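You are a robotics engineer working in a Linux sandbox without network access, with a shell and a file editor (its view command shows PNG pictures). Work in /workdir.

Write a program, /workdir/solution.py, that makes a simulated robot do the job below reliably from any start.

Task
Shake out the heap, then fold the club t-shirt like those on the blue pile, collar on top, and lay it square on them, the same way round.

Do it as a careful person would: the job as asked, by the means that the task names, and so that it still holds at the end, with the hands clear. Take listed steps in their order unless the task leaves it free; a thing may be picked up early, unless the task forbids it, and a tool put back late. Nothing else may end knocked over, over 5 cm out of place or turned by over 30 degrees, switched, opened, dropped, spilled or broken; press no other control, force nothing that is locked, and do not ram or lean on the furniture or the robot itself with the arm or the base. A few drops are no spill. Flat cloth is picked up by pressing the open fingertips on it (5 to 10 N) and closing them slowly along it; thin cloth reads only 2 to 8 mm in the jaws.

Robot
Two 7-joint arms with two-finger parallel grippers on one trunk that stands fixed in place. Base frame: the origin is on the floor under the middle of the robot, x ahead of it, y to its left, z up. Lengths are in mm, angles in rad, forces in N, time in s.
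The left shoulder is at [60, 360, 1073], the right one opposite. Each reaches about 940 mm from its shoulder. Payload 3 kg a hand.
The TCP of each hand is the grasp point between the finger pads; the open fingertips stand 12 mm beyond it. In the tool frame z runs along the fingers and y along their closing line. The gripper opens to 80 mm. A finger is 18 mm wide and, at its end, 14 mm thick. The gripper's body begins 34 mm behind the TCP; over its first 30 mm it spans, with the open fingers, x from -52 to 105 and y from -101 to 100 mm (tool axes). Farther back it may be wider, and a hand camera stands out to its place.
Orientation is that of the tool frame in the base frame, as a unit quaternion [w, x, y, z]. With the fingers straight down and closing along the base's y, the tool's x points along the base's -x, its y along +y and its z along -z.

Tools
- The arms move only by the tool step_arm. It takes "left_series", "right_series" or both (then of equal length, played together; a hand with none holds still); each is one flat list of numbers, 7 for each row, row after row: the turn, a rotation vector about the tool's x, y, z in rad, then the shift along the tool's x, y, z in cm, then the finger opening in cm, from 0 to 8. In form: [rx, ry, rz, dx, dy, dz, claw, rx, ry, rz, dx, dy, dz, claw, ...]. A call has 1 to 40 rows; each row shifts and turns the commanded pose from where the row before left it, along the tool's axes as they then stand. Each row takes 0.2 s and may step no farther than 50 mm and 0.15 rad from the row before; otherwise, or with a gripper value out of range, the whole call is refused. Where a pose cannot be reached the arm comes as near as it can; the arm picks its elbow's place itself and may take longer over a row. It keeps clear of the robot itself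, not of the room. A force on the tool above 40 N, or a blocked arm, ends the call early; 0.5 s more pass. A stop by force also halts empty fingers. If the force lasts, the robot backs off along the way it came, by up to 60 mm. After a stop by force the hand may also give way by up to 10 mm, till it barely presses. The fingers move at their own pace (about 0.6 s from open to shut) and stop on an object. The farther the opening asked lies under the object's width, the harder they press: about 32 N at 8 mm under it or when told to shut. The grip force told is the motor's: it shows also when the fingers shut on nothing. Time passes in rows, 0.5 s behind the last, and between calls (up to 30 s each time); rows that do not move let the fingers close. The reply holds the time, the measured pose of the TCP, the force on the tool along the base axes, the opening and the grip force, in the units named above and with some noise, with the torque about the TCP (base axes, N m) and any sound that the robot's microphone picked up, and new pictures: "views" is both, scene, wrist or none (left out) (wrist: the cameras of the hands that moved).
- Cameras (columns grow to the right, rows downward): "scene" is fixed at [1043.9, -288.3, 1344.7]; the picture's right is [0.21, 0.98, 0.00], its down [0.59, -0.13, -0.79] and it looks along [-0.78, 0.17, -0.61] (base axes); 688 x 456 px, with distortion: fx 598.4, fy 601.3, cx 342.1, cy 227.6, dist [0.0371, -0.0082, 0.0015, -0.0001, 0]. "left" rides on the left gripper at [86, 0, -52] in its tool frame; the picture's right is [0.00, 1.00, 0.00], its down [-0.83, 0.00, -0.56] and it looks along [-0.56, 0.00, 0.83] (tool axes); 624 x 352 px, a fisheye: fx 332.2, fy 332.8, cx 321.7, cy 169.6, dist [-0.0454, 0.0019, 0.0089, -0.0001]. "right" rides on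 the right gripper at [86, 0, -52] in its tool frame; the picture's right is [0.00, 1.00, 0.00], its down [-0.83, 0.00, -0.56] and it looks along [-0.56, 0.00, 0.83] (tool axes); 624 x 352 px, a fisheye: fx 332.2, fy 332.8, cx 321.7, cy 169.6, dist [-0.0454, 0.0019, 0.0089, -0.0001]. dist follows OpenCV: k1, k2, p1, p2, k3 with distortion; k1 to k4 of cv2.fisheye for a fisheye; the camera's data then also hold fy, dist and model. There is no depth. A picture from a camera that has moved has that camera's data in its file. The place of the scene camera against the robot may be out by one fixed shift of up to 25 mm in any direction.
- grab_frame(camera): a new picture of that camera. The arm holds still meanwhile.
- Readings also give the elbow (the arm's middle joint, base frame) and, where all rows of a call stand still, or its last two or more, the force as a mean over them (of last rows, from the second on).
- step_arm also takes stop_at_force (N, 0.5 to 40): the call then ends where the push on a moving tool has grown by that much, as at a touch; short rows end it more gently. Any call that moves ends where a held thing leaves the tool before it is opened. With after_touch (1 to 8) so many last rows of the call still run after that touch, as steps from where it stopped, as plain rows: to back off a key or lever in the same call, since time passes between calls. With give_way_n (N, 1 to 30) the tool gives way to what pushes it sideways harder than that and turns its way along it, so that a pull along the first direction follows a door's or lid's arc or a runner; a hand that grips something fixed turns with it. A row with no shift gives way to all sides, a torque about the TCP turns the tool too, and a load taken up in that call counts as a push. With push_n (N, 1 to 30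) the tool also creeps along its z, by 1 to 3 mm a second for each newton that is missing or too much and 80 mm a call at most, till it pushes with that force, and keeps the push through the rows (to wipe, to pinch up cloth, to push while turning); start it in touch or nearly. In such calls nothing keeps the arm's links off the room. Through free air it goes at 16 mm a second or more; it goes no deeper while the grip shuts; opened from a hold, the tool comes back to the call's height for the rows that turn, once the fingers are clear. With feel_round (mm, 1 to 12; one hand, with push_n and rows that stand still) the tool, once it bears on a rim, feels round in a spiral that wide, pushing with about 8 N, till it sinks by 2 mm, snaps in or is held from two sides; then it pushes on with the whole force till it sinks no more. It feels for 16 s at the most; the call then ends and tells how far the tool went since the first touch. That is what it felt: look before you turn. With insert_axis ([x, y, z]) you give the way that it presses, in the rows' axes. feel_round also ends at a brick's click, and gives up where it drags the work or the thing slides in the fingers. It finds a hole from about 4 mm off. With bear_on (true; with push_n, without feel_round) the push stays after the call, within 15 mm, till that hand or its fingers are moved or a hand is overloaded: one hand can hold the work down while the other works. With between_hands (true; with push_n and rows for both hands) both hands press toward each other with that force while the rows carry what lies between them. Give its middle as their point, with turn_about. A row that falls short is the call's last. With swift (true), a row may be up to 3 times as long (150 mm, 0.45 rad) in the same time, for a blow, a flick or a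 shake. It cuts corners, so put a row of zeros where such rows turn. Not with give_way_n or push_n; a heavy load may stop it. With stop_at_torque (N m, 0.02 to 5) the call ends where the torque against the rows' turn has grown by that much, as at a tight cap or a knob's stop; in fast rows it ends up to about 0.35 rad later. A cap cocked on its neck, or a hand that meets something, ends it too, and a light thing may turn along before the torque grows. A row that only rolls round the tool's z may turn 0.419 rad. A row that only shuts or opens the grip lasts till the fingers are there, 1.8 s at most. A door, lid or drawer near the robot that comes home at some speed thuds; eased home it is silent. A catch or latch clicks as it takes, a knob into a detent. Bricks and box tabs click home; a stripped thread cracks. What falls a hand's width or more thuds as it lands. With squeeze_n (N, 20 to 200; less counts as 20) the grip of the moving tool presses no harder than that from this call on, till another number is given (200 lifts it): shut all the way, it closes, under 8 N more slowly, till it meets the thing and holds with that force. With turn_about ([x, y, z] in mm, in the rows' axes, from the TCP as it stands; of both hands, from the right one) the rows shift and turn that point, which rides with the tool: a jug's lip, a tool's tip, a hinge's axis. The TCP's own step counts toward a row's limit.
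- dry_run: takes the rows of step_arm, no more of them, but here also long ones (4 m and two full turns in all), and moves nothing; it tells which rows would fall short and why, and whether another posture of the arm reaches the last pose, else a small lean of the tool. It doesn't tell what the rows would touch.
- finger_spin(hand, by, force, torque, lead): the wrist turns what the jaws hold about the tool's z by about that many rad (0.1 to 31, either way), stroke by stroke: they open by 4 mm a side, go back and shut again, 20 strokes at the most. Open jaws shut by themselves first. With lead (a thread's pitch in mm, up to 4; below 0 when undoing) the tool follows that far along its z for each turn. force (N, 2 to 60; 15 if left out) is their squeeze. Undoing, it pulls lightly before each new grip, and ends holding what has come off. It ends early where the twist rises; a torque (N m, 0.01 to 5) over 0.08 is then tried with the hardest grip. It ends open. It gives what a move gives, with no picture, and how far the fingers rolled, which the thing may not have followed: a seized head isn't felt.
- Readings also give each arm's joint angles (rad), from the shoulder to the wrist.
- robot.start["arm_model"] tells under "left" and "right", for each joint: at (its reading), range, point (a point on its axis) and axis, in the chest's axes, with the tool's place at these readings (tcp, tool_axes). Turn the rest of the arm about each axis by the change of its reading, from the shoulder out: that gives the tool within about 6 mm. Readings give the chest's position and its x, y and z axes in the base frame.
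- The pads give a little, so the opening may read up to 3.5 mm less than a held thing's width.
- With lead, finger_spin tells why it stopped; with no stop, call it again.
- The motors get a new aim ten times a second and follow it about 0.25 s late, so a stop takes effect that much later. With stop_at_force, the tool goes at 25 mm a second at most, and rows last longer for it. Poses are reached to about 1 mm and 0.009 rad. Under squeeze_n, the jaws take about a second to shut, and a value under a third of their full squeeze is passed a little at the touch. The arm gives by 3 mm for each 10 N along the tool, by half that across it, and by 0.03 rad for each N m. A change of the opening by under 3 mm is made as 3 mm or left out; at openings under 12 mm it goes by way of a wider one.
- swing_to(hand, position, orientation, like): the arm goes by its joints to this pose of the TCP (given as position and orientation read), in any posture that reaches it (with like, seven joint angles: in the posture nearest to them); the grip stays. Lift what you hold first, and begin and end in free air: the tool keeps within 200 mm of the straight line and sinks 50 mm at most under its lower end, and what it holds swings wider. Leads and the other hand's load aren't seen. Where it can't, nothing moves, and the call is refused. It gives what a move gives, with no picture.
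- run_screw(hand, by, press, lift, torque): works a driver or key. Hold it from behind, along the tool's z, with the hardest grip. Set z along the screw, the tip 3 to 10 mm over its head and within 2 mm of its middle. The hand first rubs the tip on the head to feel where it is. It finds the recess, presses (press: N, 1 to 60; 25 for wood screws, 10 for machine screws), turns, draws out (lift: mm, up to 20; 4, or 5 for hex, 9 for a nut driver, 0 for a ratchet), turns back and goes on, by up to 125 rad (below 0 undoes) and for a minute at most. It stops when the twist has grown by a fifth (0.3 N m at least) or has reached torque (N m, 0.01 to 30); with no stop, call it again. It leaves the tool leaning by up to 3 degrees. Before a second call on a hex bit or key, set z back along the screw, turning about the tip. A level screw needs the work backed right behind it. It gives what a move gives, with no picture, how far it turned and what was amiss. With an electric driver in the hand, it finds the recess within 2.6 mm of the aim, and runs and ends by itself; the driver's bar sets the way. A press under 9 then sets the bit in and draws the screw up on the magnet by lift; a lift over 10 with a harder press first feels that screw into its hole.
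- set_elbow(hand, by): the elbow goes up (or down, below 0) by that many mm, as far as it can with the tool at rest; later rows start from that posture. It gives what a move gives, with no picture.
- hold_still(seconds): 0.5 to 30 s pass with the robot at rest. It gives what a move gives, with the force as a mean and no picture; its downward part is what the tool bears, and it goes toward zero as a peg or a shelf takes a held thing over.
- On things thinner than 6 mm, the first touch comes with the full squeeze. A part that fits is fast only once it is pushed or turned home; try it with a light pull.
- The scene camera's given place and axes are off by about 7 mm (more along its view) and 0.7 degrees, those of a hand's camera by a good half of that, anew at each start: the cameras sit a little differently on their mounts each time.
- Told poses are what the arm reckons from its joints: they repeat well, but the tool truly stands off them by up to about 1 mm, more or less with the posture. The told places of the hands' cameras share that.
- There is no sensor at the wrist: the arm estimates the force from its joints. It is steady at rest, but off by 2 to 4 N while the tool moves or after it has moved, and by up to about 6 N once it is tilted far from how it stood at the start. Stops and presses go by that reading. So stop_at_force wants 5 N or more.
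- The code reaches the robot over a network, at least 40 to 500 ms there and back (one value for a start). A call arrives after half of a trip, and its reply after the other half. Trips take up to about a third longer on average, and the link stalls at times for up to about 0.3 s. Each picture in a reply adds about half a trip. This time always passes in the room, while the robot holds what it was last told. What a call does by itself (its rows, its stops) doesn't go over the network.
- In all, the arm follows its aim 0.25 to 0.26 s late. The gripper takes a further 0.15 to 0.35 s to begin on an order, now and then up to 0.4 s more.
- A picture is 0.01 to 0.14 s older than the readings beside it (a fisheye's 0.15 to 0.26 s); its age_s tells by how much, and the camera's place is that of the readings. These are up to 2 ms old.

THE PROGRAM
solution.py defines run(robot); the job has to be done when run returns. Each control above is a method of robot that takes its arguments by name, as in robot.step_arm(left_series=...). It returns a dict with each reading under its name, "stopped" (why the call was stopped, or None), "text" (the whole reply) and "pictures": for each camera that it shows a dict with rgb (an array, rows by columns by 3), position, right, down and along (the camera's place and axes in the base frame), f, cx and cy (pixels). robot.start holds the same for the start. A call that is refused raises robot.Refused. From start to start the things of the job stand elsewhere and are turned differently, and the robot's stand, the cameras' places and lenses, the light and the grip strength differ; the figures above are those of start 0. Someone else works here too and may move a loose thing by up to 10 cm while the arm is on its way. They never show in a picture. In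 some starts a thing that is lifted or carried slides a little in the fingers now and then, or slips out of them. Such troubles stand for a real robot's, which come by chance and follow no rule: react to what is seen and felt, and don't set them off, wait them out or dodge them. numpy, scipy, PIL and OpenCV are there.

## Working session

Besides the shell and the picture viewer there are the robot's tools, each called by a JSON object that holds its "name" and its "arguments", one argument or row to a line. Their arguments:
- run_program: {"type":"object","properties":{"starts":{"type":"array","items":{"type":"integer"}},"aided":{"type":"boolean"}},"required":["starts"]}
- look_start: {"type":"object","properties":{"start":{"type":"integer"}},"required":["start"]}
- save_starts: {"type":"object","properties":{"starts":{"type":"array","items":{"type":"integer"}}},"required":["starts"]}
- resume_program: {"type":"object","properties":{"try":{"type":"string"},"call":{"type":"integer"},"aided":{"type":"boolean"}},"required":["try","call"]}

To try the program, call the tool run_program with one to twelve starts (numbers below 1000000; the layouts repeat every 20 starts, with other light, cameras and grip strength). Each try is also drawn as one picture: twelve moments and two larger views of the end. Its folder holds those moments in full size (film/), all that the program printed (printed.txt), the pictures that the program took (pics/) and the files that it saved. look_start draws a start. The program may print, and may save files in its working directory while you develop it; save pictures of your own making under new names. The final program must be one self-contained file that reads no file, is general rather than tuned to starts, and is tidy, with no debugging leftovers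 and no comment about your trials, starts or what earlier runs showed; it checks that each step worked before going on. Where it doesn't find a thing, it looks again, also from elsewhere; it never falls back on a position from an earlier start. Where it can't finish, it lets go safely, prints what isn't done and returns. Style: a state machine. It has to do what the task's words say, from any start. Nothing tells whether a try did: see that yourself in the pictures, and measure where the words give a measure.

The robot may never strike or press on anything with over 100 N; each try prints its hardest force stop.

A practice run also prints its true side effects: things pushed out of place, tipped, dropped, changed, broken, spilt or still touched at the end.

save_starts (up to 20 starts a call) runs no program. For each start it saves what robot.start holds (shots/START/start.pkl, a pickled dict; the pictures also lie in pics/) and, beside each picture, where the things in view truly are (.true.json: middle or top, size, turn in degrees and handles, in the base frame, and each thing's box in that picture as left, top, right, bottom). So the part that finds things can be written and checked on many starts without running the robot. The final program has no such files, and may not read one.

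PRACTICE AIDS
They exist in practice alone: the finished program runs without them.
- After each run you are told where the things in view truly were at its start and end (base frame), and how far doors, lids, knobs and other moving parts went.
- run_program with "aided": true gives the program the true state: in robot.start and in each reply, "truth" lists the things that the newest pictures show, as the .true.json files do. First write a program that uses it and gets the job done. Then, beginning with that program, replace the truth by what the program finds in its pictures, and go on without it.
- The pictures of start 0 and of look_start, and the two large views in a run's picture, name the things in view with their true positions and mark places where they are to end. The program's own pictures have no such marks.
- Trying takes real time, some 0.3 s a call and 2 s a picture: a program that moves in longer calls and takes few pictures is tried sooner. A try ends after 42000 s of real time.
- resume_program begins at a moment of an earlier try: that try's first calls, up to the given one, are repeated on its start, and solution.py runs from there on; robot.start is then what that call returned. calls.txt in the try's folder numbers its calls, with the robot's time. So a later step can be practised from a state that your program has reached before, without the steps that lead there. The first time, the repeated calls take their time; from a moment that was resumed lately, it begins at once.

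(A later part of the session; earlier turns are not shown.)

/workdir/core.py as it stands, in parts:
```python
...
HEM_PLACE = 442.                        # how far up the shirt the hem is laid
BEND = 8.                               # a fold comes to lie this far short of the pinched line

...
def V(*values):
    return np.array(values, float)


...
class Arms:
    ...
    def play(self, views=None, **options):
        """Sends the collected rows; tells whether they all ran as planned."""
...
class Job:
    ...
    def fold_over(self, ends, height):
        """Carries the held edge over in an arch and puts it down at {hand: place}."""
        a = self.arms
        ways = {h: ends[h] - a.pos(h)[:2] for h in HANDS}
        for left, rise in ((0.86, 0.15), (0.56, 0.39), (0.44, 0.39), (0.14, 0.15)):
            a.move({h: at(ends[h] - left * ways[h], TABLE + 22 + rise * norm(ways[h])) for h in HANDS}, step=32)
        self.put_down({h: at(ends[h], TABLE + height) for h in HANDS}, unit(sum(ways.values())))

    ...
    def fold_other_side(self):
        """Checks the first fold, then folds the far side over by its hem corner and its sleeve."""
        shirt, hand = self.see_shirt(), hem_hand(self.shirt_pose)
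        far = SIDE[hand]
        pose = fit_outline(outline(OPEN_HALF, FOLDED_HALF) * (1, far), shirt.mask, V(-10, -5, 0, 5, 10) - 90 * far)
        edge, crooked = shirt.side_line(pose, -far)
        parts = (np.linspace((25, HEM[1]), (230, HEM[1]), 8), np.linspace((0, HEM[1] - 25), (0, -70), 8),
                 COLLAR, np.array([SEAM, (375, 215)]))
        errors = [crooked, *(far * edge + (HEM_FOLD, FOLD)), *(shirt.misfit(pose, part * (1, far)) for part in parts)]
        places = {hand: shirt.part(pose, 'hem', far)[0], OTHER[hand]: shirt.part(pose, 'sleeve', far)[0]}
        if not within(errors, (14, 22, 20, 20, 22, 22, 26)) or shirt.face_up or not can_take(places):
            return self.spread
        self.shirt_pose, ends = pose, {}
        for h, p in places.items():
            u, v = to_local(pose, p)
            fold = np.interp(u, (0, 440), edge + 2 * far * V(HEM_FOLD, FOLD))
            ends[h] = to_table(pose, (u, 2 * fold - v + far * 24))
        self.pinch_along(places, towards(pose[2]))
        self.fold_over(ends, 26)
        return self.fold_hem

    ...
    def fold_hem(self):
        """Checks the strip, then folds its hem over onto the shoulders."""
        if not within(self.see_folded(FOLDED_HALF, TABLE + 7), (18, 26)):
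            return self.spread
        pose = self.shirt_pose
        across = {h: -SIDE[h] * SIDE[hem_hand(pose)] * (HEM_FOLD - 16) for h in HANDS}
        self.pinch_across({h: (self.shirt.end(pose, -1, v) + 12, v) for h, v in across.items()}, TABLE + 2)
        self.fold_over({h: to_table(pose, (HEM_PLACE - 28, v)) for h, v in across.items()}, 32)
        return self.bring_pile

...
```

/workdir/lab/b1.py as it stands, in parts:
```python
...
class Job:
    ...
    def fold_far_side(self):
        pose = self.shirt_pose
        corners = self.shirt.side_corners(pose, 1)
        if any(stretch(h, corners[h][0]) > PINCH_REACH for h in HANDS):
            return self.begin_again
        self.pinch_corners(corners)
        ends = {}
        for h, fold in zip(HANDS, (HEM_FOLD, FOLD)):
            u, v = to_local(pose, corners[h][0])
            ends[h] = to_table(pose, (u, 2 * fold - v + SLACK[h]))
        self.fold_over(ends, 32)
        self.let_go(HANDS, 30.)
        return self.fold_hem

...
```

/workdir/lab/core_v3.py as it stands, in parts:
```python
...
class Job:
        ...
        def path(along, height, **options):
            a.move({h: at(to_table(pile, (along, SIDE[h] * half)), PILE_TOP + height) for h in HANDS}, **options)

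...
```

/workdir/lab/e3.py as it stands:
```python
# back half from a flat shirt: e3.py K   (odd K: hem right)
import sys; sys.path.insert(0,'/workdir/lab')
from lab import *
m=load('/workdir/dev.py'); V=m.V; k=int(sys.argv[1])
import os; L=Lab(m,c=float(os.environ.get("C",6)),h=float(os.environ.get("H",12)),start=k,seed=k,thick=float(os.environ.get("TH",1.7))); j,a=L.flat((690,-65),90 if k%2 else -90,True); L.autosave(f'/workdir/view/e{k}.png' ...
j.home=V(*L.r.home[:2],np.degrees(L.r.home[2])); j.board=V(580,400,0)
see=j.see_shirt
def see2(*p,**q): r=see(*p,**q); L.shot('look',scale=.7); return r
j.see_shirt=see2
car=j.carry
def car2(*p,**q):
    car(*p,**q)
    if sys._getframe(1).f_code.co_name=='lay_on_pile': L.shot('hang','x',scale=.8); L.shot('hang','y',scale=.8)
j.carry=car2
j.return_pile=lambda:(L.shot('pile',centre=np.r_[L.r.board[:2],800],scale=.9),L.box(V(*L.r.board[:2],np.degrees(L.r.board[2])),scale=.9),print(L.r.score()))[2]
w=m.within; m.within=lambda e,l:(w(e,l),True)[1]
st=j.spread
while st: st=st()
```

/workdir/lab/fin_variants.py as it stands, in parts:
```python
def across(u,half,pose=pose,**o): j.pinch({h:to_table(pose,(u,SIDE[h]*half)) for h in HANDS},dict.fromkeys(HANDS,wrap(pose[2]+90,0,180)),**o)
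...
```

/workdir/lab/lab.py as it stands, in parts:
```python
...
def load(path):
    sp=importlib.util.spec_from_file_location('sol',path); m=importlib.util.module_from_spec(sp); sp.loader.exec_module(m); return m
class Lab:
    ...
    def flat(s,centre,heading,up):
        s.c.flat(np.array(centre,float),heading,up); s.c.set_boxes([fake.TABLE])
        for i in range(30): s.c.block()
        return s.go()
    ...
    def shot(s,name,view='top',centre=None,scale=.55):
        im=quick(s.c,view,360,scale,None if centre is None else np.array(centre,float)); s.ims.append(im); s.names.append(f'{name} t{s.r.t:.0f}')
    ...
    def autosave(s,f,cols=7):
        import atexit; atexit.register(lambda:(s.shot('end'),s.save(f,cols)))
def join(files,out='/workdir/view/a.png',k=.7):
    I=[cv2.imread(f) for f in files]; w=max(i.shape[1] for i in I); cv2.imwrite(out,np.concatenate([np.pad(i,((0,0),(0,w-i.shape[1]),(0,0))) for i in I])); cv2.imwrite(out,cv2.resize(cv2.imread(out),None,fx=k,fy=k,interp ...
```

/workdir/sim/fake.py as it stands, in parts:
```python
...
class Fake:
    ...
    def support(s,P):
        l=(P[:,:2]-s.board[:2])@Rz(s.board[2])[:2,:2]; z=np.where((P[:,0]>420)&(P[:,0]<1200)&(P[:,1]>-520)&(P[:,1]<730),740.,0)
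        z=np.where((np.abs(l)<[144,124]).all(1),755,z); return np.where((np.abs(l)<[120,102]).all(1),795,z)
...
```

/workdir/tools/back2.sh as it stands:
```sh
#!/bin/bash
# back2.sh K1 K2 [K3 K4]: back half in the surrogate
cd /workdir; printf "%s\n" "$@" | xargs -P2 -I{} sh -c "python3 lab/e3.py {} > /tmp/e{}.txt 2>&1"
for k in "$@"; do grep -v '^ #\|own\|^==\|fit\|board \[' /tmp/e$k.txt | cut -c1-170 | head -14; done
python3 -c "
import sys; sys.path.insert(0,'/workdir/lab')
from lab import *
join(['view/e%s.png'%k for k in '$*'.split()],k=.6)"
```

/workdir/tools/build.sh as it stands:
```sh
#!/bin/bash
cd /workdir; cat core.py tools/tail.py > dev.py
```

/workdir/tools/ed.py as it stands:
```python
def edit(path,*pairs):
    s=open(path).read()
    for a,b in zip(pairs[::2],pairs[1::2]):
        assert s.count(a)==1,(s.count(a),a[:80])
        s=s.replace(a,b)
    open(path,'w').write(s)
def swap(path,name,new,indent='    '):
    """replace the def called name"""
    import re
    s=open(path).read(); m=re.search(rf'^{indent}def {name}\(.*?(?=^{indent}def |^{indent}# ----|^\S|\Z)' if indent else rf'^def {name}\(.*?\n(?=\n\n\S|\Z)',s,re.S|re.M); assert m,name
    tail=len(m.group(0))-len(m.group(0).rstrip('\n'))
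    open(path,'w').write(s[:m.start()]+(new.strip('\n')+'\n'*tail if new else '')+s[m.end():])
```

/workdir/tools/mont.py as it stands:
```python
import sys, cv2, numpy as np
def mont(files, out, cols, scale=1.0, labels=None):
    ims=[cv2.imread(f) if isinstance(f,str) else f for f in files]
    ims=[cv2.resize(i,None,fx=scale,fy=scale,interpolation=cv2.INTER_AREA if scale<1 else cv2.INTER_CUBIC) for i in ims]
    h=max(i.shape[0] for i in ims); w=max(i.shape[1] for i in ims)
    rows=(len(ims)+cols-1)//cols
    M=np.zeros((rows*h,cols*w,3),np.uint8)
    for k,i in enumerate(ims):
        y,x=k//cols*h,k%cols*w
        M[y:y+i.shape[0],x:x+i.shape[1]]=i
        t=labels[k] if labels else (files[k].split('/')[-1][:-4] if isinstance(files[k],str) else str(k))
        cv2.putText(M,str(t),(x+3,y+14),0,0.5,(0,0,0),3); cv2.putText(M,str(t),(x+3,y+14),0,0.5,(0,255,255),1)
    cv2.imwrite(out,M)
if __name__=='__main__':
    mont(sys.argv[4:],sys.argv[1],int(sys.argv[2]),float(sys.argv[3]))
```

```bash
cd /workdir && cat lab/lab.py && sed -n 1,200p sim/fake.py | cut -c1-200
```

```text
import sys,time; sys.path[:0]=['/workdir/sim','/workdir/tools','/workdir']
import fake; from fake import Fake, quick, pickle, np, cv2
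from mont import mont
import importlib.util
def load(path):
    sp=importlib.util.spec_from_file_location('sol',path); m=importlib.util.module_from_spec(sp); sp.loader.exec_module(m); return m
class Lab:
    def __init__(s,m,c=12.,h=17.,start=0,seed=0,board=(580,400,0),**kw):
        s.r=Fake(start,seed,None,h=h,c=c,seam=.7,comp=.15,mu=.4,**kw); s.c=s.r.c; s.m=m; s.ims=[]; s.names=[]
        if board: s.r.board[:]=[board[0],board[1],np.radians(board[2])]
    def flat(s,centre,heading,up):
        s.c.flat(np.array(centre,float),heading,up); s.c.set_boxes([fake.TABLE])
        for i in range(30): s.c.block()
        return s.go()
    def go(s):
        s.r.begin(); s.job=s.m.Job(s.r); s.a=s.job.arms; return s.job,s.a
    def P(s,u,v):
        w=np.exp(-np.sum((s.c.UV-[v,u])**2,1)/200); A=np.c_[np.ones(len(w)),s.c.UV-[v,u]]
        return np.linalg.lstsq(A*w[:,None],s.c.X*w[:,None],rcond=None)[0][0]
    def shot(s,name,view='top',centre=None,scale=.55):
        im=quick(s.c,view,360,scale,None if centre is None else np.array(centre,float)); s.ims.append(im); s.names.append(f'{name} t{s.r.t:.0f}')
    def box(s,pose,size=(244,215),scale=.55):
        p=s.m.to_table(np.array(pose,float),s.m.rectangle(size))-pose[:2]; cv2.polylines(s.ims[-1],[np.int32(180-p[:,::-1]*scale)],True,(0,0,255),1)
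    def save(s,f,cols=6): mont(s.ims,f,cols,1,s.names)
    def autosave(s,f,cols=7):
        import atexit; atexit.register(lambda:(s.shot('end'),s.save(f,cols)))
def join(files,out='/workdir/view/a.png',k=.7):
    I=[cv2.imread(f) for f in files]; w=max(i.shape[1] for i in I); cv2.imwrite(out,np.concatenate([np.pad(i,((0,0),(0,w-i.shape[1]),(0,0))) for i in I])); cv2.imwrite(out,cv2.resize(cv2.imread(out),None,fx=k,fy=k,interpolation=cv2.INTER_AREA))
"""Stand-in for the simulated robot, on my own cloth model."""
import numpy as np, cv2, pickle, json, os, sys, collections
sys.path.insert(0,'/workdir/tools')
from scipy.spatial.transform import Rotation as Rot
from cloth import *; from kin import *; from geo import project
HANDS=('left','right'); BL=0.012
CAM_P=np.array([86.,0,-52]); CAM_R=np.array([[0,1,0],[-.8273,0,-.5617],[-.5617,0,.8273]]).T
def Rz(a): return rodr(np.array([0,0,1.]),a)
def texture(P):
    top=P['neck'][1]; T=np.zeros((2,560,700,3),np.uint8); T[:]=(50,92,146); px=lambda L:np.int32([(350+a,top-b) for a,b in L]); f=T[0]
    for L in([(-75,142),(0,135),(75,142),(75,156),(0,163),(-75,156)],[(-4,120),(4,120),(7,140),(4,190),(-4,190),(-7,140)],[(-28,188),(0,182),(28,188),(28,197),(-28,197)]): cv2.fillPoly(f,[px(L)],(215,
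    t=np.zeros((30,230),np.uint8); cv2.putText(t,'HARBOUR FLYERS',(2,24),0,.85,255,3); t=cv2.resize(t,(180,28))[::-1]; f[int(top)-238:int(top)-210,260:440][t>100]=(205,205,205)
    for k,d in((0,P['fd']),(1,P['bd'])): cv2.ellipse(T[k],(350,int(top)),(int(P['neck'][0]+11),int(d+11)),0,180,360,(42,76,120),10)
    return T
def boxmesh(c,R,hf,step=25):
    V=[];T=[];n0=0
    for a in range(3):
        b,d=(a+1)%3,(a+2)%3; nb,nd=int(2*hf[b]/step)+2,int(2*hf[d]/step)+2
        for sg in(-1,1):
            G=np.zeros((nb,nd,3)); G[...,a]=sg*hf[a]; G[...,b]=np.linspace(-hf[b],hf[b],nb)[:,None]; G[...,d]=np.linspace(-hf[d],hf[d],nd)
            I=np.arange(nb*nd).reshape(nb,nd)+n0; n0+=nb*nd; V.append(G.reshape(-1,3))
            T+=[np.c_[I[:-1,:-1].ravel(),I[1:,:-1].ravel(),I[1:,1:].ravel()],np.c_[I[:-1,:-1].ravel(),I[1:,1:].ravel(),I[:-1,1:].ravel()]]
    return np.concatenate(V)@R.T+c,np.concatenate(T)
class Hand: pass
class Refused(Exception): pass
class Fake:
    Refused=Refused
    def __init__(s,start=0,seed=0,out=None,cloth=None,slip=0.,**kw):
        s.rng=np.random.default_rng(seed*100+start); s.c=cloth or Cloth(**kw); s.out=out; s.t=0.; s.calls=0; s.film=[]; s.warn=collections.OrderedDict(); s.slip=slip; s.awake_t=0; s.snap=[]
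        d=s.d=pickle.load(open(f'/workdir/shots/{start%20}/start.pkl','rb')); s.tex=texture(s.c.pat); s.rays={}; s.calm=0; s.lat=s.rng.uniform(.05,.5); s.slide={}
        B=[t for c in('left','scene') for t in json.load(open(f'/workdir/shots/{start%20}/pics/000_{c}.true.json'))['things'] if t['name']=='folded club t-shirt' and t['centre'][2]>780][0]
        s.board=np.array([B['centre'][0]-2.5,B['centre'][1]+.5,np.radians(B['yaw']+89)]); s.home=s.board.copy(); s.H={}; s.gain=s.rng.uniform(.75,1.2)*s.rng.uniform(.93,1.07,3)
        for h in HANDS:
            a=s.H[h]=Hand(); a.q=np.array(d[h+'_joint angles']); a.p,a.R=np.array(d[h+'_position']),np.diag([-1.,1,-1]); a.cmd=(a.p.copy(),a.R.copy()); a.aim=a.cmd
            a.hist=collections.deque([(a.p,a.R)]*31,31); a.gap=a.gcmd=80.; a.gh=collections.deque([80.]*42,42); a.held=None; a.F=np.zeros(3); a.press=0; a.bias=np.zeros(3); a.stack=0
            a.ce=(s.rng.normal(0,2.2,3),Rot.from_rotvec(s.rng.normal(0,.004,3)).as_matrix())
        if out: os.makedirs(out,exist_ok=True)
    def heap(s,seed,at=(630,-210)):
        c=s.c; f=f'/workdir/sim/heaps/{len(c.UV)}_{seed}.npy'; r=np.random.default_rng(seed); c.set_boxes([TABLE]); A=c.A
        if not os.path.exists(f):
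            c.flat(np.array([800,100]),r.uniform(0,360),r.random()<.6); g=np.linalg.norm(c.UV-c.UV[r.integers(len(c.UV))]*[.7,.7]-[0,70],axis=1)<14; A.W[g]=0
            for i in range(200): A.KV[g,:3]=[0,0,.35*(i<130)]; c.block()
            while c.X[g,2].min()>860: A.KV[g,:3]=[.1*np.cos(i/15),.1*np.sin(i/15),-.3]; i+=1; c.block()
            A.W[:]=1
            for i in range(130): c.block()
            os.makedirs(os.path.dirname(f),exist_ok=True); np.save(f,c.X)
        X=np.load(f); m=np.r_[X[:,:2].mean(0),0]; c.set((X-m)@Rz(s.rng.uniform(0,6.28)).T+np.r_[at,0]); s.begin()
    def begin(s): s.start=s.reply(('scene','left','right')); s.start['arm_model']=s.d['arm_model']
    def pile_boxes(s):
        R=Rz(s.board[2]); c=s.board[:2]
        return [(np.r_[c,747.5],R,np.array([150,130,7.5])),(np.r_[c,775],R,np.array([120,102,20.]))]
    def hand_boxes(s,a):
        g=a.gap/2+7
        return [(a.p+a.R@c,a.R,np.array(hf,float)) for c,hf in(([0,g,-11],[9,7,23]),([0,-g,-11],[9,7,23]),([0,0,-67],[30,100,33]),([68,0,-58],[36,22,22]),([0,0,-190],[45,45,90]))]
    def support(s,P):
        l=(P[:,:2]-s.board[:2])@Rz(s.board[2])[:2,:2]; z=np.where((P[:,0]>420)&(P[:,0]<1200)&(P[:,1]>-520)&(P[:,1]<730),740.,0)
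        z=np.where((np.abs(l)<[144,124]).all(1),755,z); return np.where((np.abs(l)<[120,102]).all(1),795,z)
    def say(s,k,v=''):
        if k not in s.warn: s.warn[k]=f't={s.t:.1f} {v}'; print('   !!',k,s.warn[k])
    def tick(s):
        c=s.c; A=c.A; X=c.X; B=[TABLE,FLOOR]; near=False; b0=s.board.copy()
        for h,a in s.H.items():
            a.hist.append(a.aim); a.gh.append(a.gcmd); old=s.hand_boxes(a); Hs=list(a.hist)[:21:4]
            p=np.mean([x[0] for x in Hs],0); U,_,Vt=np.linalg.svd(sum(x[1] for x in Hs)); R=U@Vt; g=a.gap/2+7; a.F=np.zeros(3); a.press=0
            if p[2]<900:
                tips=p+np.array([[x,y,12] for y in(g,-g) for x in(-9,9)])@R.T; sup=s.support(tips); mid=tips.reshape(2,2,3).mean(1)
                for k in range(2):
                    if a.held is None: a.stack=min(20,1.2*np.sum((np.linalg.norm(X[:,:2]-mid[k,:2],axis=1)<22)&(X[:,2]<mid[k,2]+30))/6.)
                    sup[2*k:2*k+2]+=a.stack if a.held is None else 1
                pen=(sup-tips[:,2]).max(); a.press=pen
                if pen>0: p=p+[0,0,pen]; a.F[2]=pen/.3
                if pen>12: s.say('pressed hard '+h,pen)
                body=p+np.array([[x,y,-34] for x in(-52,30) for y in(-100,0,100)]+[[105,-25,-34],[105,25,-34],[112,0,-70]])@R.T
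                if (s.support(body)>body[:,2]).any(): s.say('hand body hits '+h,np.round(p))
                for t in tips:
                    if t[2]<754:
                        Rb=Rz(s.board[2])[:2,:2]; l=(t[:2]-s.board[:2])@Rb; q=np.array([150,130])-np.abs(l)
                        if q.min()>0:
                            k=np.argmin(q); n=-np.sign(l[k])*Rb[:,k]; r=t[:2]-s.board[:2]; d=n*q[k]; key=(h,round(float((t-p)@R[:,1])),round(float((t-p)@R[:,0])))
                            if key in s.slide and s.slide[key][0]>s.t-.02: tg=Rb[:,1-k]; d=d+tg*np.clip(l[1-k]-s.slide[key][1][1-k],-.6*q[k],.6*q[k])
                            J=np.array([-r[1],r[0]]); f=np.linalg.solve(np.eye(2)+np.outer(J,J)/110**2,d); s.board+=np.r_[f,J@f/110**2]
                            s.slide[key]=(s.t,(t[:2]-s.board[:2])@Rz(s.board[2])[:2,:2])
            if p[1]>400:
                d=np.linalg.norm(p+np.array([[x,y,z] for x in(-52,52) for y in(-100,0,100) for z in(-34,-64)]+[[105,0,-50],[0,0,-120],[0,0,-207]])@R.T-[795,675,965],axis=1).min()-90
                if d<45: s.say(f'lamp {d//15*15:.0f}',np.round(p))
            a.p,a.R=p,R; g0=a.gap; want=a.gh[0]; L=(X-p)@R
            if want<g0-.01 and a.held is None and a.gcmd<12 and g0>14:
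                flat=a.press>-4 and p[2]<900; S=(np.abs(L[:,0])<12)&(np.abs(L[:,1])<g0/2+(11 if flat else 1))&(L[:,2]>-34)&(L[:,2]<(40 if flat else 13))&(A.W>0)
                if S.any(): a.held=np.where(S)[0]; a.L0=L[S]; a.g0=g0; a.flat=flat; A.W[S]=0; a.gmin=float(np.clip(S.sum()/(g0+20)*13,2,25)); a.grip=a.L0; a.opening=False
            floor=a.gmin if a.held is not None else 0; a.gap=max(g0+np.clip(want-g0,-1.6,1.6),floor)
            if a.held is not None:
                if a.gap>g0+.01 and a.gap>a.gmin+5 or s.slip and a.gap<=floor and s.rng.random()<s.slip*BL:
                    if a.gap<=g0: print('   (slipped)',h,s.t)
                    A.W[a.held]=1; a.held=None; a.free_t=s.t
                else:
                    T=a.L0.copy(); k=min(1,(a.gap+5)/(a.g0+5)); f=a.g0/2+2; y=np.abs(T[:,1])
                    if a.flat:
                        k=max(k,.25); ridge=np.maximum(f-y,0)*np.sqrt(1-k*k); T[:,1]=np.sign(T[:,1])*(np.minimum(y,f)*k+np.maximum(y-f,0)); T[:,2]-=ridge
                    else: T[:,1]*=max(k,.3)
                    A.KV[a.held,:3]=(p+T@R.T-X[a.held])/12
                    m=np.isin(c.E,a.held); k=m[:,0]!=m[:,1]; e=c.E[k]; sg=np.where(m[k,0],1,-1)[:,None]; d=(X[e[:,1]]-X[e[:,0]])*sg; l=np.linalg.norm(d,axis=1)
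                    a.F+=((np.maximum(l-c.EL[k],0)/l)[:,None]*d).sum(0)*.3; near=True
            if ((np.abs(L[:,0])<120)&(np.abs(L[:,1])<120)&(L[:,2]<40)).any():
                near=True
                for k,(o,n) in enumerate(zip(old,s.hand_boxes(a))):
                    if k>=2 or a.held is None and (p[2]>=900 or a.press<-25 or a.gap>25 and s.t-getattr(a,'free_t',-9)<3 and p[2]-12>s.support(p[None])[0]+5): B.append((o[0],n[1],n[2]+2,n[0]-o[0],.5))
        mv=np.r_[s.board[:2]-b0[:2],0]; B+=[(c0-mv,R,hf+1.1,mv,.7) for c0,R,hf in s.pile_boxes()]
        s.calm=0 if near or np.abs(mv).max()>0 and (np.linalg.norm(X[:,:2]-s.board[:2],axis=1)<200).any() else s.calm+1
        if s.calm<60: c.set_boxes(B); c.block(); s.awake_t+=BL
        else: A.V[:]=0
        s.t+=BL
        if s.out and int(s.t/1.5)>=len(s.film): s.film.append(s.overview())
    def wait(s,t):
        for i in range(int(round(t/BL))): s.tick()
    def plan(s,kw):
        out={}
        for h in HANDS:
            if kw.get(h+'_series') is not None:
                p,R=s.H[h].cmd; q=s.H[h].q; out[h]=[]; rows=np.array(kw[h+'_series'],float).reshape(-1,7); k=3 if kw.get('swift') else 1
                if not 0<len(rows)<=40: raise Refused('rows')
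                for r in rows:
                    if not kw.get('dry') and(np.linalg.norm(r[3:6])>5*k+1e-6 or np.linalg.norm(r[:3])>.15*k+1e-6 or not 0<=r[6]<=8): raise Refused(f'row too long {r}')
                    p=p+R@r[3:6]*10; R=R@Rot.from_rotvec(r[:3]).as_matrix(); q0=q; q,ep,er=ARMS[h].ik(q,p,R); got=(p,R) if ep<2 and er<.02 else ARMS[h].fk(q)[:2]
                    out[h].append((got,r[6]*10,q,(p,R),ep,er,np.abs(q-q0).max(),np.linalg.norm(r[3:6])*10))
        if len({len(v) for v in out.values()})!=1: raise Refused('lengths')
        return out
    def step_arm(s,**kw):
        P=s.plan(kw); s.wait(s.lat/2); stop=None; F0={h:s.H[h].F.copy() for h in P}; n=len(next(iter(P.values()))); sf=kw.get('stop_at_force'); off={h:np.zeros(3) for h in P}
        if kw.get('push_n'):
            for i in range(250):
                for h in P:
                    a=s.H[h]; d=np.clip((kw['push_n']-a.F[2])*.03,-.2,.2)*a.R[:,2]; off[h]+=d; a.aim=(a.aim[0]+d,a.aim[1])
                s.tick()
                if all(abs(s.H[h].F[2]-kw['push_n'])<2 for h in P): break
        for k in range(n):
            m=int(max([17]+[P[h][k][6]/2.2/BL for h in P]+[P[h][k][7]/25/BL for h in P if sf])); A0={h:s.H[h].aim for h in P}; rv={}
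            for h in P:
                got,g,q,cmd,ep,er,_,l=P[h][k]; a=s.H[h]; a.q=q; a.cmd=(got[0]+off[h],got[1]); rv[h]=Rot.from_matrix(A0[h][1].T@got[1]).as_rotvec()
                if l<.3 and abs(g-a.gcmd)>3 and np.abs(rv[h]).max()<.004: m=max(m,int((.5+abs(g-a.gap)/133)/BL))
                a.gcmd=g
                if ep>4 or er>.04: s.say(f'short {h} call {s.calls+1}',f'row {k} by {ep:.0f} mm {er:.2f} rad at {np.round(cmd[0])} q {np.round(q,2)}')
            cl=clearance(s.H['left'].q,s.H['right'].q)
            if cl<15: s.say(f'arms close call {s.calls+1}',f'row {k} {cl:.0f}')
            for h in P:
                b=ARMS[h].balls(s.H[h].q)
                if (b[:,1]-b[:,3]).min()<-560 or (b[:,1]+b[:,3]).max()>760: s.say(f'shelf {h} call {s.calls+1}',f'row {k}')
            for j in range(1,m+1):
                for h in P: s.H[h].aim=(A0[h][0]+(P[h][k][0][0]+off[h]-A0[h][0])*j/m,A0[h][1]@rodr(rv[h]/(np.linalg.norm(rv[h])+1e-12),np.linalg.norm(rv[h])*j/m))
                s.tick()
                for h in P:
                    f=np.linalg.norm(s.H[h].F-F0[h])
                    if sf and f>sf: stop=f'stopped in row {k+1} ({h} hand): the force on the tool changed by as much as was asked'
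                    if np.linalg.norm(s.H[h].F)>40: stop=f'stopped in row {k+1} ({h} hand): the force on the tool passed its limit'; s.say('force stop',h)
                if stop: break
            if stop:
                for h in P: a=s.H[h]; a.aim=a.cmd=(a.p.copy(),a.R.copy())
                break
        s.wait(.5); v=kw.get('views'); r=s.reply((['scene'] if v in('scene','both') else [])+(list(P) if v in('wrist','both') else [])); r['stopped']=stop; return r
    def swing_to(s,hand,position,orientation,like):
        a=s.H[hand]; w,x,y,z=orientation; R=Rot.from_quat([x,y,z,w]).as_matrix(); p=np.array(position); a.q,e,_=ARMS[hand].ik(like,p,R,80); print('   swing_to',hand,np.round(a.q,2),e); a.cmd=a.aim=(p,
    def dry_run(s,**kw):
        P=s.plan(dict(kw,dry=True)); return {'text':str({h:[k for k,r in enumerate(v) if r[4]>3] for h,v in P.items()})}
    def grab_frame(s,camera): s.wait(s.lat/2); return s.reply([camera])
    def hold_still(s,seconds): s.wait(seconds+s.lat/2); return s.reply([])
    def reply(s,cams):
        r={'stopped':None,'text':'','t':round(s.t,1),'pictures':{}}; s.calls+=s.t>0
        for h,a in s.H.items():
            q=Rot.from_matrix(a.R).as_quat(); r.update({h+'_position':np.round(a.p+s.rng.normal(0,.3,3),1).tolist(),h+'_orientation':np.round(q[[3,0,1,2]],3).tolist(),h+'_contact_force':np.round(a.F+s
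        for k in cams:
            cam=dict(s.d['pictures'][k]); true=dict(cam)
            if k!='scene':
                a=s.H[k]
                for D,p,R in((cam,a.p+a.R@CAM_P,a.R@CAM_R),(true,a.p+a.R@(CAM_P+a.ce[0]),a.R@CAM_R@a.ce[1])): D.update(position=p,right=R[:,0],down=R[:,1],along=R[:,2])
            cam['rgb']=s.render(true,k); r['pictures'][k]=cam
            if s.out: cv2.imwrite(f'{s.out}/{s.calls:03d}_{k}.png',cam['rgb'][...,::-1]); json.dump({a:(b.tolist() if isinstance(b,np.ndarray) else b) for a,b in cam.items() if a!='rgb'},open(f'{s.out
        X=s.c.X; K=s.c.key; f=lambda v:np.round(v).tolist()
        r['truth']=[{'name':'club t-shirt','centre':f(X.mean(0)),'top_z':f(X[:,2].max()),'own_corners':[f(X[K[k]]) for k in('hem-','hem+','tip+','tip-')],'neck':f((X[K['neck+']]+X[K['neck-']])/2)},{'n
        s.snap.append(X.astype(np.float32))
        if s.t>0: s.wait(s.lat/2*(1+len(cams)))
        return r
    def render(s,cam,name,size=None):
        ht,wd=size or cam['rgb'].shape[:2]; c=s.c; A=c.A; X=c.X; V=[X]; T=[c.T]; col=[np.zeros((len(c.T),3))]; n=len(X); eye=np.asarray(cam['position']); pb=s.pile_boxes()
        M=[(pb[0],(95,103,108)),((pb[1][0],pb[1][1],pb[1][2]),(-1,0,0))]
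        for h,a in s.H.items():
            hb=s.hand_boxes(a); M+=[(b,(70,68,70)) for b in hb[:2]]+[((a.p+a.R@[0,sg*(a.gap/2+20),-28],a.R,np.array([9,12,12.])),(190,190,195)) for sg in(-1,1)]
            if h!=name:
                M+=[(b,(205,203,205)) for b in hb[2:]]; P=ARMS[h].fk(a.q)[2]
                for u,v in((P[0],P[2]),(P[3],P[4]),(P[4],P[6])):
                    z=(v-u)/np.linalg.norm(v-u); x=np.cross(z,[.1,.2,.97]); x/=np.linalg.norm(x); M.append((((u+v)/2,np.c_[x,np.cross(z,x),z],np.array([48,48,np.linalg.norm(v-u)/2+45])),(215,213,215))
        for b,k in M: v,t=boxmesh(*b); V.append(v); T.append(t+n); n+=len(v); col.append(np.tile(k,(len(t),1)))
        V,T,col=map(np.concatenate,(V,T,col)); A.RP[:n,:2]=project(cam,V); A.RP[:n,2]=np.linalg.norm(V-eye,axis=1); A.RT3[:T.size]=T.ravel(); Z=A.ZB[:ht*wd]; Z[:]=[0,0,1e9,-1]; c.raster(len(T),wd,ht)
        if name not in s.rays:
            u,v=np.meshgrid((np.arange(wd)-cam['cx'])/cam['f'],(np.arange(ht)-cam['cy'])/cam['fy']); r=np.hypot(u,v)+1e-9; k=cam['dist']; th=r.copy()
            for i in range(6): th=r/(1+k[0]*th**2+k[1]*th**4+(k[2]*th**6+k[3]*th**8 if cam['model']=='fisheye' else 0))
            if cam['model']!='fisheye': th=np.arctan(th)
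            s.rays[name]=np.stack([u/r*np.sin(th),v/r*np.sin(th),np.cos(th)],-1).reshape(-1,3)
        D=s.rays[name]@np.array([cam['right'],cam['down'],cam['along']]); d=(740-eye[2])/np.minimum(D[:,2],-1e-6); P=eye+D*d[:,None]; on=(P[:,0]>420)&(P[:,0]<1200)&(P[:,1]>-520)&(P[:,1]<730)
        im=np.where(on[:,None],[185.,142,100],np.where(D[:,2:]<-.4,[110.,55,25],[85,88,95])); k=np.where((Z[:,3]>=0)&((Z[:,2]<d)|~on))[0]; t=Z[k,3].astype(int); w=np.c_[1-Z[k,0]-Z[k,1],Z[k,:2]]
        N=np.cross(V[T[:,1]]-V[T[:,0]],V[T[:,2]]-V[T[:,0]]); N/=np.linalg.norm(N,axis=1)[:,None]+1e-9; n=N[t]; rgb=col[t].astype(float); cl=t<len(c.T); inside=(n*D[k]).sum(1)>0; n[inside]*=-1
        uv=(c.UV[c.T[t[cl]]]*w[cl,:,None]).sum(1); rgb[cl]=s.tex[((c.TP[t[cl]]<0)|inside[cl]).astype(int),np.clip(uv[:,1],0,559).astype(int),(uv[:,0]+350).astype(int)]
```

```bash
cd /workdir && cat > lab/e4.py <<'E'
# hem fold + transfer from a surrogate strip, with shots at each step: e4.py K
import sys; sys.path.insert(0,'/workdir/lab')
from lab import *
m=load('/workdir/dev.py'); V=m.V; k=int(sys.argv[1])
import os; L=Lab(m,c=float(os.environ.get("C",6)),h=float(os.environ.get("H",12)),start=k,seed=k,thick=float(os.environ.get("TH",1.7))); j,a=L.flat((690,-65),90 if k%2 else -90,True); L.autosave(f'/workdir/view/e{k}.png',8)
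j.home=V(*L.r.home[:2],np.degrees(L.r.home[2])); j.board=V(580,400,0)
see=j.see_shirt
def see2(*p,**q): r=see(*p,**q); L.shot('look',scale=.6); return r
j.see_shirt=see2
pd=j.put_down
def pd2(*p,**q):
    f=sys._getframe(2).f_code.co_name
    if f=='fold_hem':
        a.play(); L.shot('before','x',scale=.8)
    pd(*p,**q)
    if f=='fold_hem':
        L.shot('down','x',scale=.8); L.shot('down',scale=.6); a.play(); L.shot('released','x',scale=.8); L.shot('released',scale=.6)
j.put_down=pd2
w=m.within; m.within=lambda e,l:(w(e,l),True)[1]
st=j.spread
while st and st!=j.bring_pile: st=st()
E
sed -i 's/^BEND = 8\. /BEND = 16./' core.py; tools/build.sh
(python3 lab/e4.py 0 > /tmp/e0.txt 2>&1 & python3 lab/e4.py 1 > /tmp/e1.txt 2>&1; wait); grep 'check\|!!' /tmp/e0.txt /tmp/e1.txt | cut -c1-150
python3 -c "
import sys; sys.path.insert(0,'/workdir/lab')
from lab import *
join(['view/e0.png','view/e1.png'],k=.65)"
```

```text
/tmp/e0.txt:  check <lambda> True [6, 5, 9, 8, 9, 0] (22, 22, 20, 22, 45, 40)
/tmp/e0.txt:  check <lambda> True [3, 18, -16, 7, 18, 6, 2] (14, 22, 20, 20, 22, 22, 26)
/tmp/e0.txt:  check <lambda> False [2, 37] (18, 26)
/tmp/e1.txt:  check <lambda> True [7, 17, 4, 1, 3, -1] (22, 22, 20, 22, 45, 40)
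/tmp/e1.txt:  check <lambda> True [4, 4, 4, 8, 18, 7, 2] (14, 22, 20, 20, 22, 22, 26)
/tmp/e1.txt:  check <lambda> False [-1, 41] (18, 26)
/tmp/e1.txt:   !! pressed hard right t=38.8 12.248706431266669
/tmp/e1.txt:   !! force stop t=38.8 right
```

View /workdir/view/a.png

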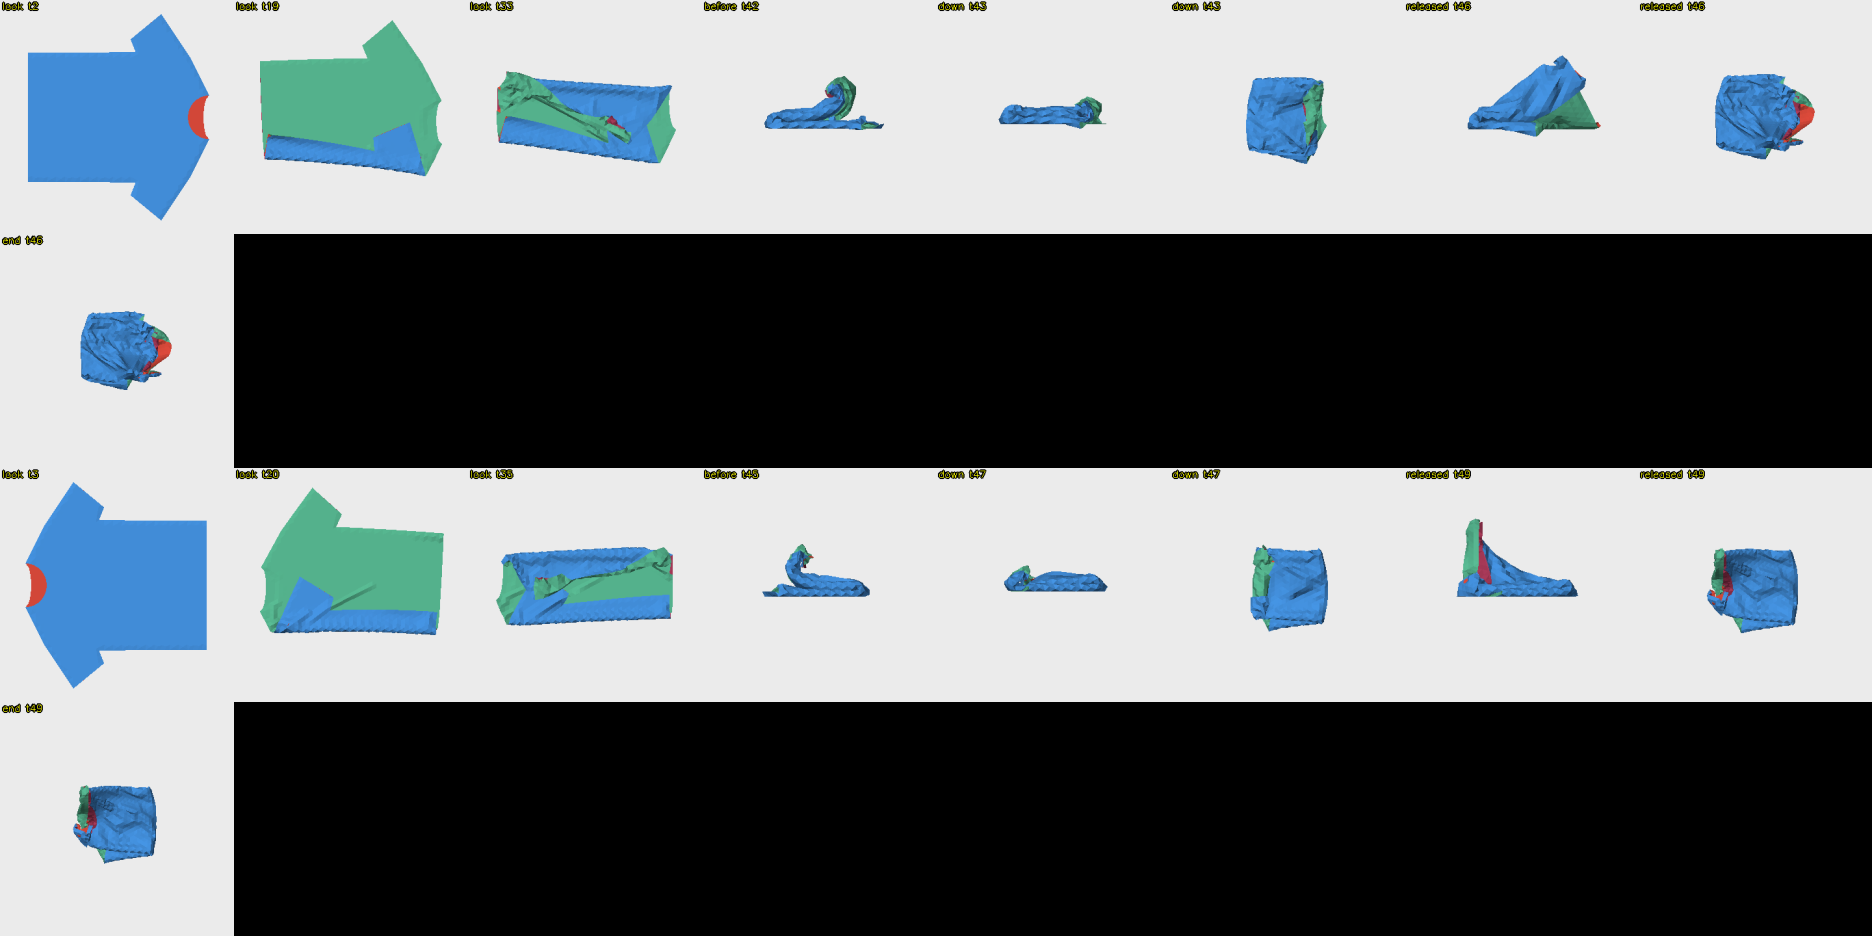

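```bash
cd /workdir && python3 - <<'E'
import sys; sys.path.insert(0,'tools')
from ed import *
edit('sim/fake.py',"if k>=2 or a.held is None and (p[2]>=900 or a.press<-25 or a.gap>25 and s.t-getattr(a,'free_t',-9)<3 and p[2]-12>s.support(p[None])[0]+5):","if k>=2 or a.held is None and not os.environ.get('GHOST') and (p[2]>=900 or a.press<-25 or a.gap>25 and s.t-getattr(a,'free_t',-9)<3 and p[2]-12>s.support(p[None])[0]+5):")
edit('core.py',"self.fold_over(ends, 26)","self.fold_over(ends, 32)","for h, v in across.items()}, 32)","for h, v in across.items()}, 40)")
E
tools/build.sh; GHOST=1 tools/back2.sh 0 1
```

```text
  check <lambda> True [6, 5, 9, 8, 9, 0] (22, 22, 20, 22, 45, 40)
  check <lambda> True [2, 14, 12, 5, 17, 6, 1] (14, 22, 20, 20, 22, 22, 26)
  check <lambda> False [-1, 34] (18, 26)
   !! force stop t=36.5 right
  check <lambda> False [3, 53] (18, 26)
   !! pressed hard left t=83.0 12.03391384226893
   !! arms close call 21 t=86.7 row 8 12
{'t': 101, 'awake': 45, 'lo': [58.0, 28.0], 'hi': [-14.0, 31.0], 'z': [-24.0, 48.0], 'neck': [47.0, 35.0], 'board': [-64.0, 7.0, 3.0]}
  check <lambda> True [7, 17, 4, 1, 3, -1] (22, 22, 20, 22, 45, 40)
  check <lambda> True [2, 4, 1, 12, 7, 18, 13] (14, 22, 20, 20, 22, 22, 26)
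  check <lambda> False [5, 50] (18, 26)
   !! arms close call 9 t=42.0 row 6 11
  check <lambda> False [11, 30] (18, 26)
   !! hand body hits left t=74.7 [592. 152. 761.]
   !! pressed hard right t=74.7 12.258823529415395
   !! force stop t=74.8 right
{'t': 93, 'awake': 47, 'lo': [-21.0, -114.0], 'hi': [-15.0, -6.0], 'z': [-54.0, 47.0], 'neck': [-31.0, -167.0], 'board': [-73.0, 214.0, -26.0]}
```

View /workdir/view/a.png

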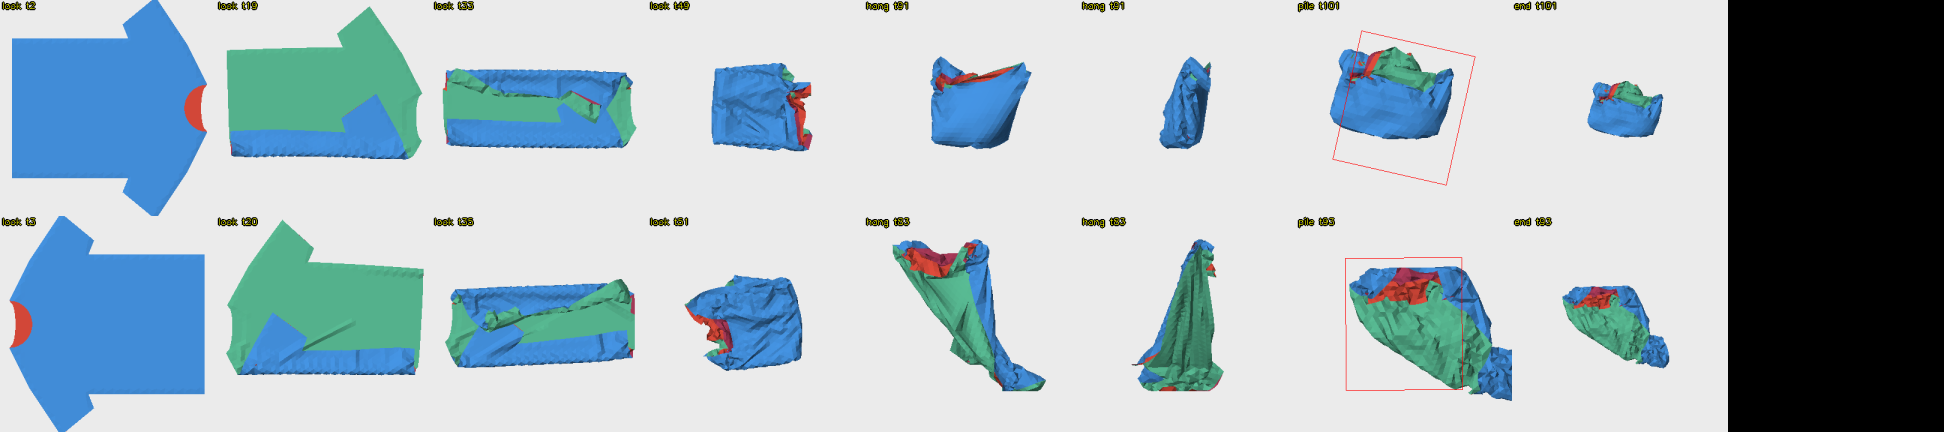

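```bash
cd /workdir && tail -32 /tmp/e0.txt | cut -c1-200; echo; tail -22 /tmp/e1.txt | cut -c1-200
```

```text
  own [[529,105,751],[650,84,747],[562,-260,762],[615,-238,744],[557,-339,748]] None
  check <lambda> False [-1, 34] (18, 26)
   !! force stop t=36.5 right
 #8 pinch n18 37+1.3 l[466,92,764]e15 g7.5 q0.3,-0.3 r[631,94,766]e10 g11.2 q-0.1,0.8 in row 17 (right hand): the force on the tool passed its limit
 #9 car2 n2 38+0.9 l[466,92,786]e0 g7.5 q0.3,-0.2 r[629,94,788]e1 g11.2 q-0.1,0.8 
 #10 car2 n18 43+0.9 l[454,-296,780]e1 g7.5 q0.4,0.0 r[617,-300,780]e1 g11.2 q-0.3,0.6 
== fold_hem -> bring_pile t43 r69
 #11 look n20 48+1.4 l[540,30,1213]e1 g80.0 q0.2,1.7 r[538,-230,1213]e1 g80.0 q0.0,1.6 
  own [[490,-367,749],[613,-370,744],[580,-284,755],[608,-260,744],[561,-322,742]] None
  check <lambda> False [3, 53] (18, 26)
 #12 look n9 51+1.2 l[489,400,1212]e0 g80.0 q-0.2,1.6 r[509,-189,1213]e1 g80.0 q0.1,1.6 
  board [581. 399.   0.] [([580.0, 400.0], 0)]
 #13 push n19 56+1.3 l[582,464,830]e1 g80.0 q0.7,0.8 r[400,-370,1121]e1 g80.0 q-0.1,1.3 
 #14 push n2 61+4.1 l[582,556,830]e1 g80.0 q0.7,0.9 
 #15 push n14 64+0.9 l[582,325,830]e0 g80.0 q0.8,0.6 
 #16 look n15 68+0.9 l[491,165,1212]e1 g80.0 q0.1,1.6 r[508,-190,1213]e1 g80.0 q0.1,1.6 
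  board [583. 175.  -0.] [([581.0, 173.0], 0)]
 #17 push n27 75+1.2 l[663,247,830]e1 g80.0 q0.6,0.8 r[399,-369,1120]e1 g80.0 q-0.0,1.3 
 #18 look n14 79+0.9 l[490,104,1212]e1 g80.0 q0.1,1.6 r[509,-196,1213]e1 g80.0 q0.1,1.6 
  board [576. 114. -13.] [([572.0, 112.0], -13)]
== bring_pile -> lay_on_pile t79 r81
   !! pressed hard left t=83.0 12.03391384226893
 #19 pinch n19 84+1.0 l[472,-315,778]e6 g31.2 q-0.5,0.4 r[637,-325,764]e14 g31.2 q0.0,0.4 in row 18 (left hand): the force on the tool passed its limit
 #20 car2 n2 85+0.8 l[472,-315,800]e0 g19.3 q-0.5,0.5 r[636,-325,787]e1 g3.7 q0.0,0.5 
   !! arms close call 21 t=86.7 row 8 12
 #21 car2 n25 91+1.4 l[493,216,1017]e2 g19.3 q-0.0,0.9 r[458,55,1016]e1 g3.7 q0.8,0.7 
 #22 car2 n13 94+0.8 l[636,185,831]e2 g19.3 q0.3,0.1 r[601,23,830]e0 g3.7 q1.5,0.3 
== lay_on_pile -> check_result t94 r113
 #23 look n23 101+1.5 l[488,113,1214]e2 g80.0 q0.1,1.6 r[509,-190,1212]e1 g80.0 q-0.0,1.6 
  board [574. 108. -13.] [([572.0, 112.0], -13)]
== check_result -> <lambda> t101 r125
{'t': 101, 'awake': 45, 'lo': [58.0, 28.0], 'hi': [-14.0, 31.0], 'z': [-24.0, 48.0], 'neck': [47.0, 35.0], 'board': [-64.0, 7.0, 3.0]}

  own [[574,195,759],[454,146,757],[577,16,744],[565,53,753],[556,109,741]] None
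  check <lambda> False [11, 30] (18, 26)
 #11 look n9 54+1.5 l[489,400,1213]e1 g80.0 q-0.2,1.6 r[509,-190,1212]e0 g80.0 q0.1,1.6 
  board [580. 393.  -0.] [([580.0, 400.0], 0)]
 #12 push n19 59+1.5 l[580,458,831]e1 g80.0 q0.7,0.8 r[400,-370,1120]e0 g80.0 q-0.1,1.3 
 #13 push n2 64+4.2 l[580,550,830]e1 g80.0 q0.7,0.9 
 #14 push n8 66+1.1 l[581,499,830]e0 g80.0 q0.7,0.8 
 #15 look n15 70+1.0 l[489,338,1214]e1 g80.0 q-0.0,1.6 r[509,-189,1212]e1 g80.0 q0.1,1.6 
  board [581. 343.  -0.] [([580.0, 347.0], 0)]
== bring_pile -> lay_on_pile t70 r84
   !! hand body hits left t=74.7 [592. 152. 761.]
   !! pressed hard right t=74.7 12.258823529415395
   !! force stop t=74.8 right
 #16 pinch n18 75+1.3 l[592,152,761]e17 g23.2 q-0.1,0.4 r[429,119,774]e7 g23.2 q-0.8,0.1 in row 17 (right hand): the force on the tool passed its limit
 #17 car2 n2 77+1.0 l[592,152,783]e0 g6.9 q-0.0,0.5 r[430,119,796]e1 g12.8 q-0.8,0.1 
 #18 car2 n23 82+1.0 l[478,427,1039]e1 g6.9 q-0.1,1.0 r[479,260,1039]e1 g12.8 q0.3,0.8 
 #19 car2 n14 86+1.1 l[648,426,830]e0 g6.9 q0.3,0.1 r[648,261,830]e1 g12.8 q0.2,0.2 
== lay_on_pile -> check_result t86 r112
 #20 look n22 92+1.5 l[490,343,1212]e0 g80.0 q0.0,1.6 r[510,-190,1213]e1 g80.0 q0.0,1.6 
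  board [580. 345.  -0.] [([580.0, 347.0], 0)]
== check_result -> <lambda> t92 r118
{'t': 93, 'awake': 47, 'lo': [-21.0, -114.0], 'hi': [-15.0, -6.0], 'z': [-54.0, 47.0], 'neck': [-31.0, -167.0], 'board': [-73.0, 214.0, -26.0]}
```

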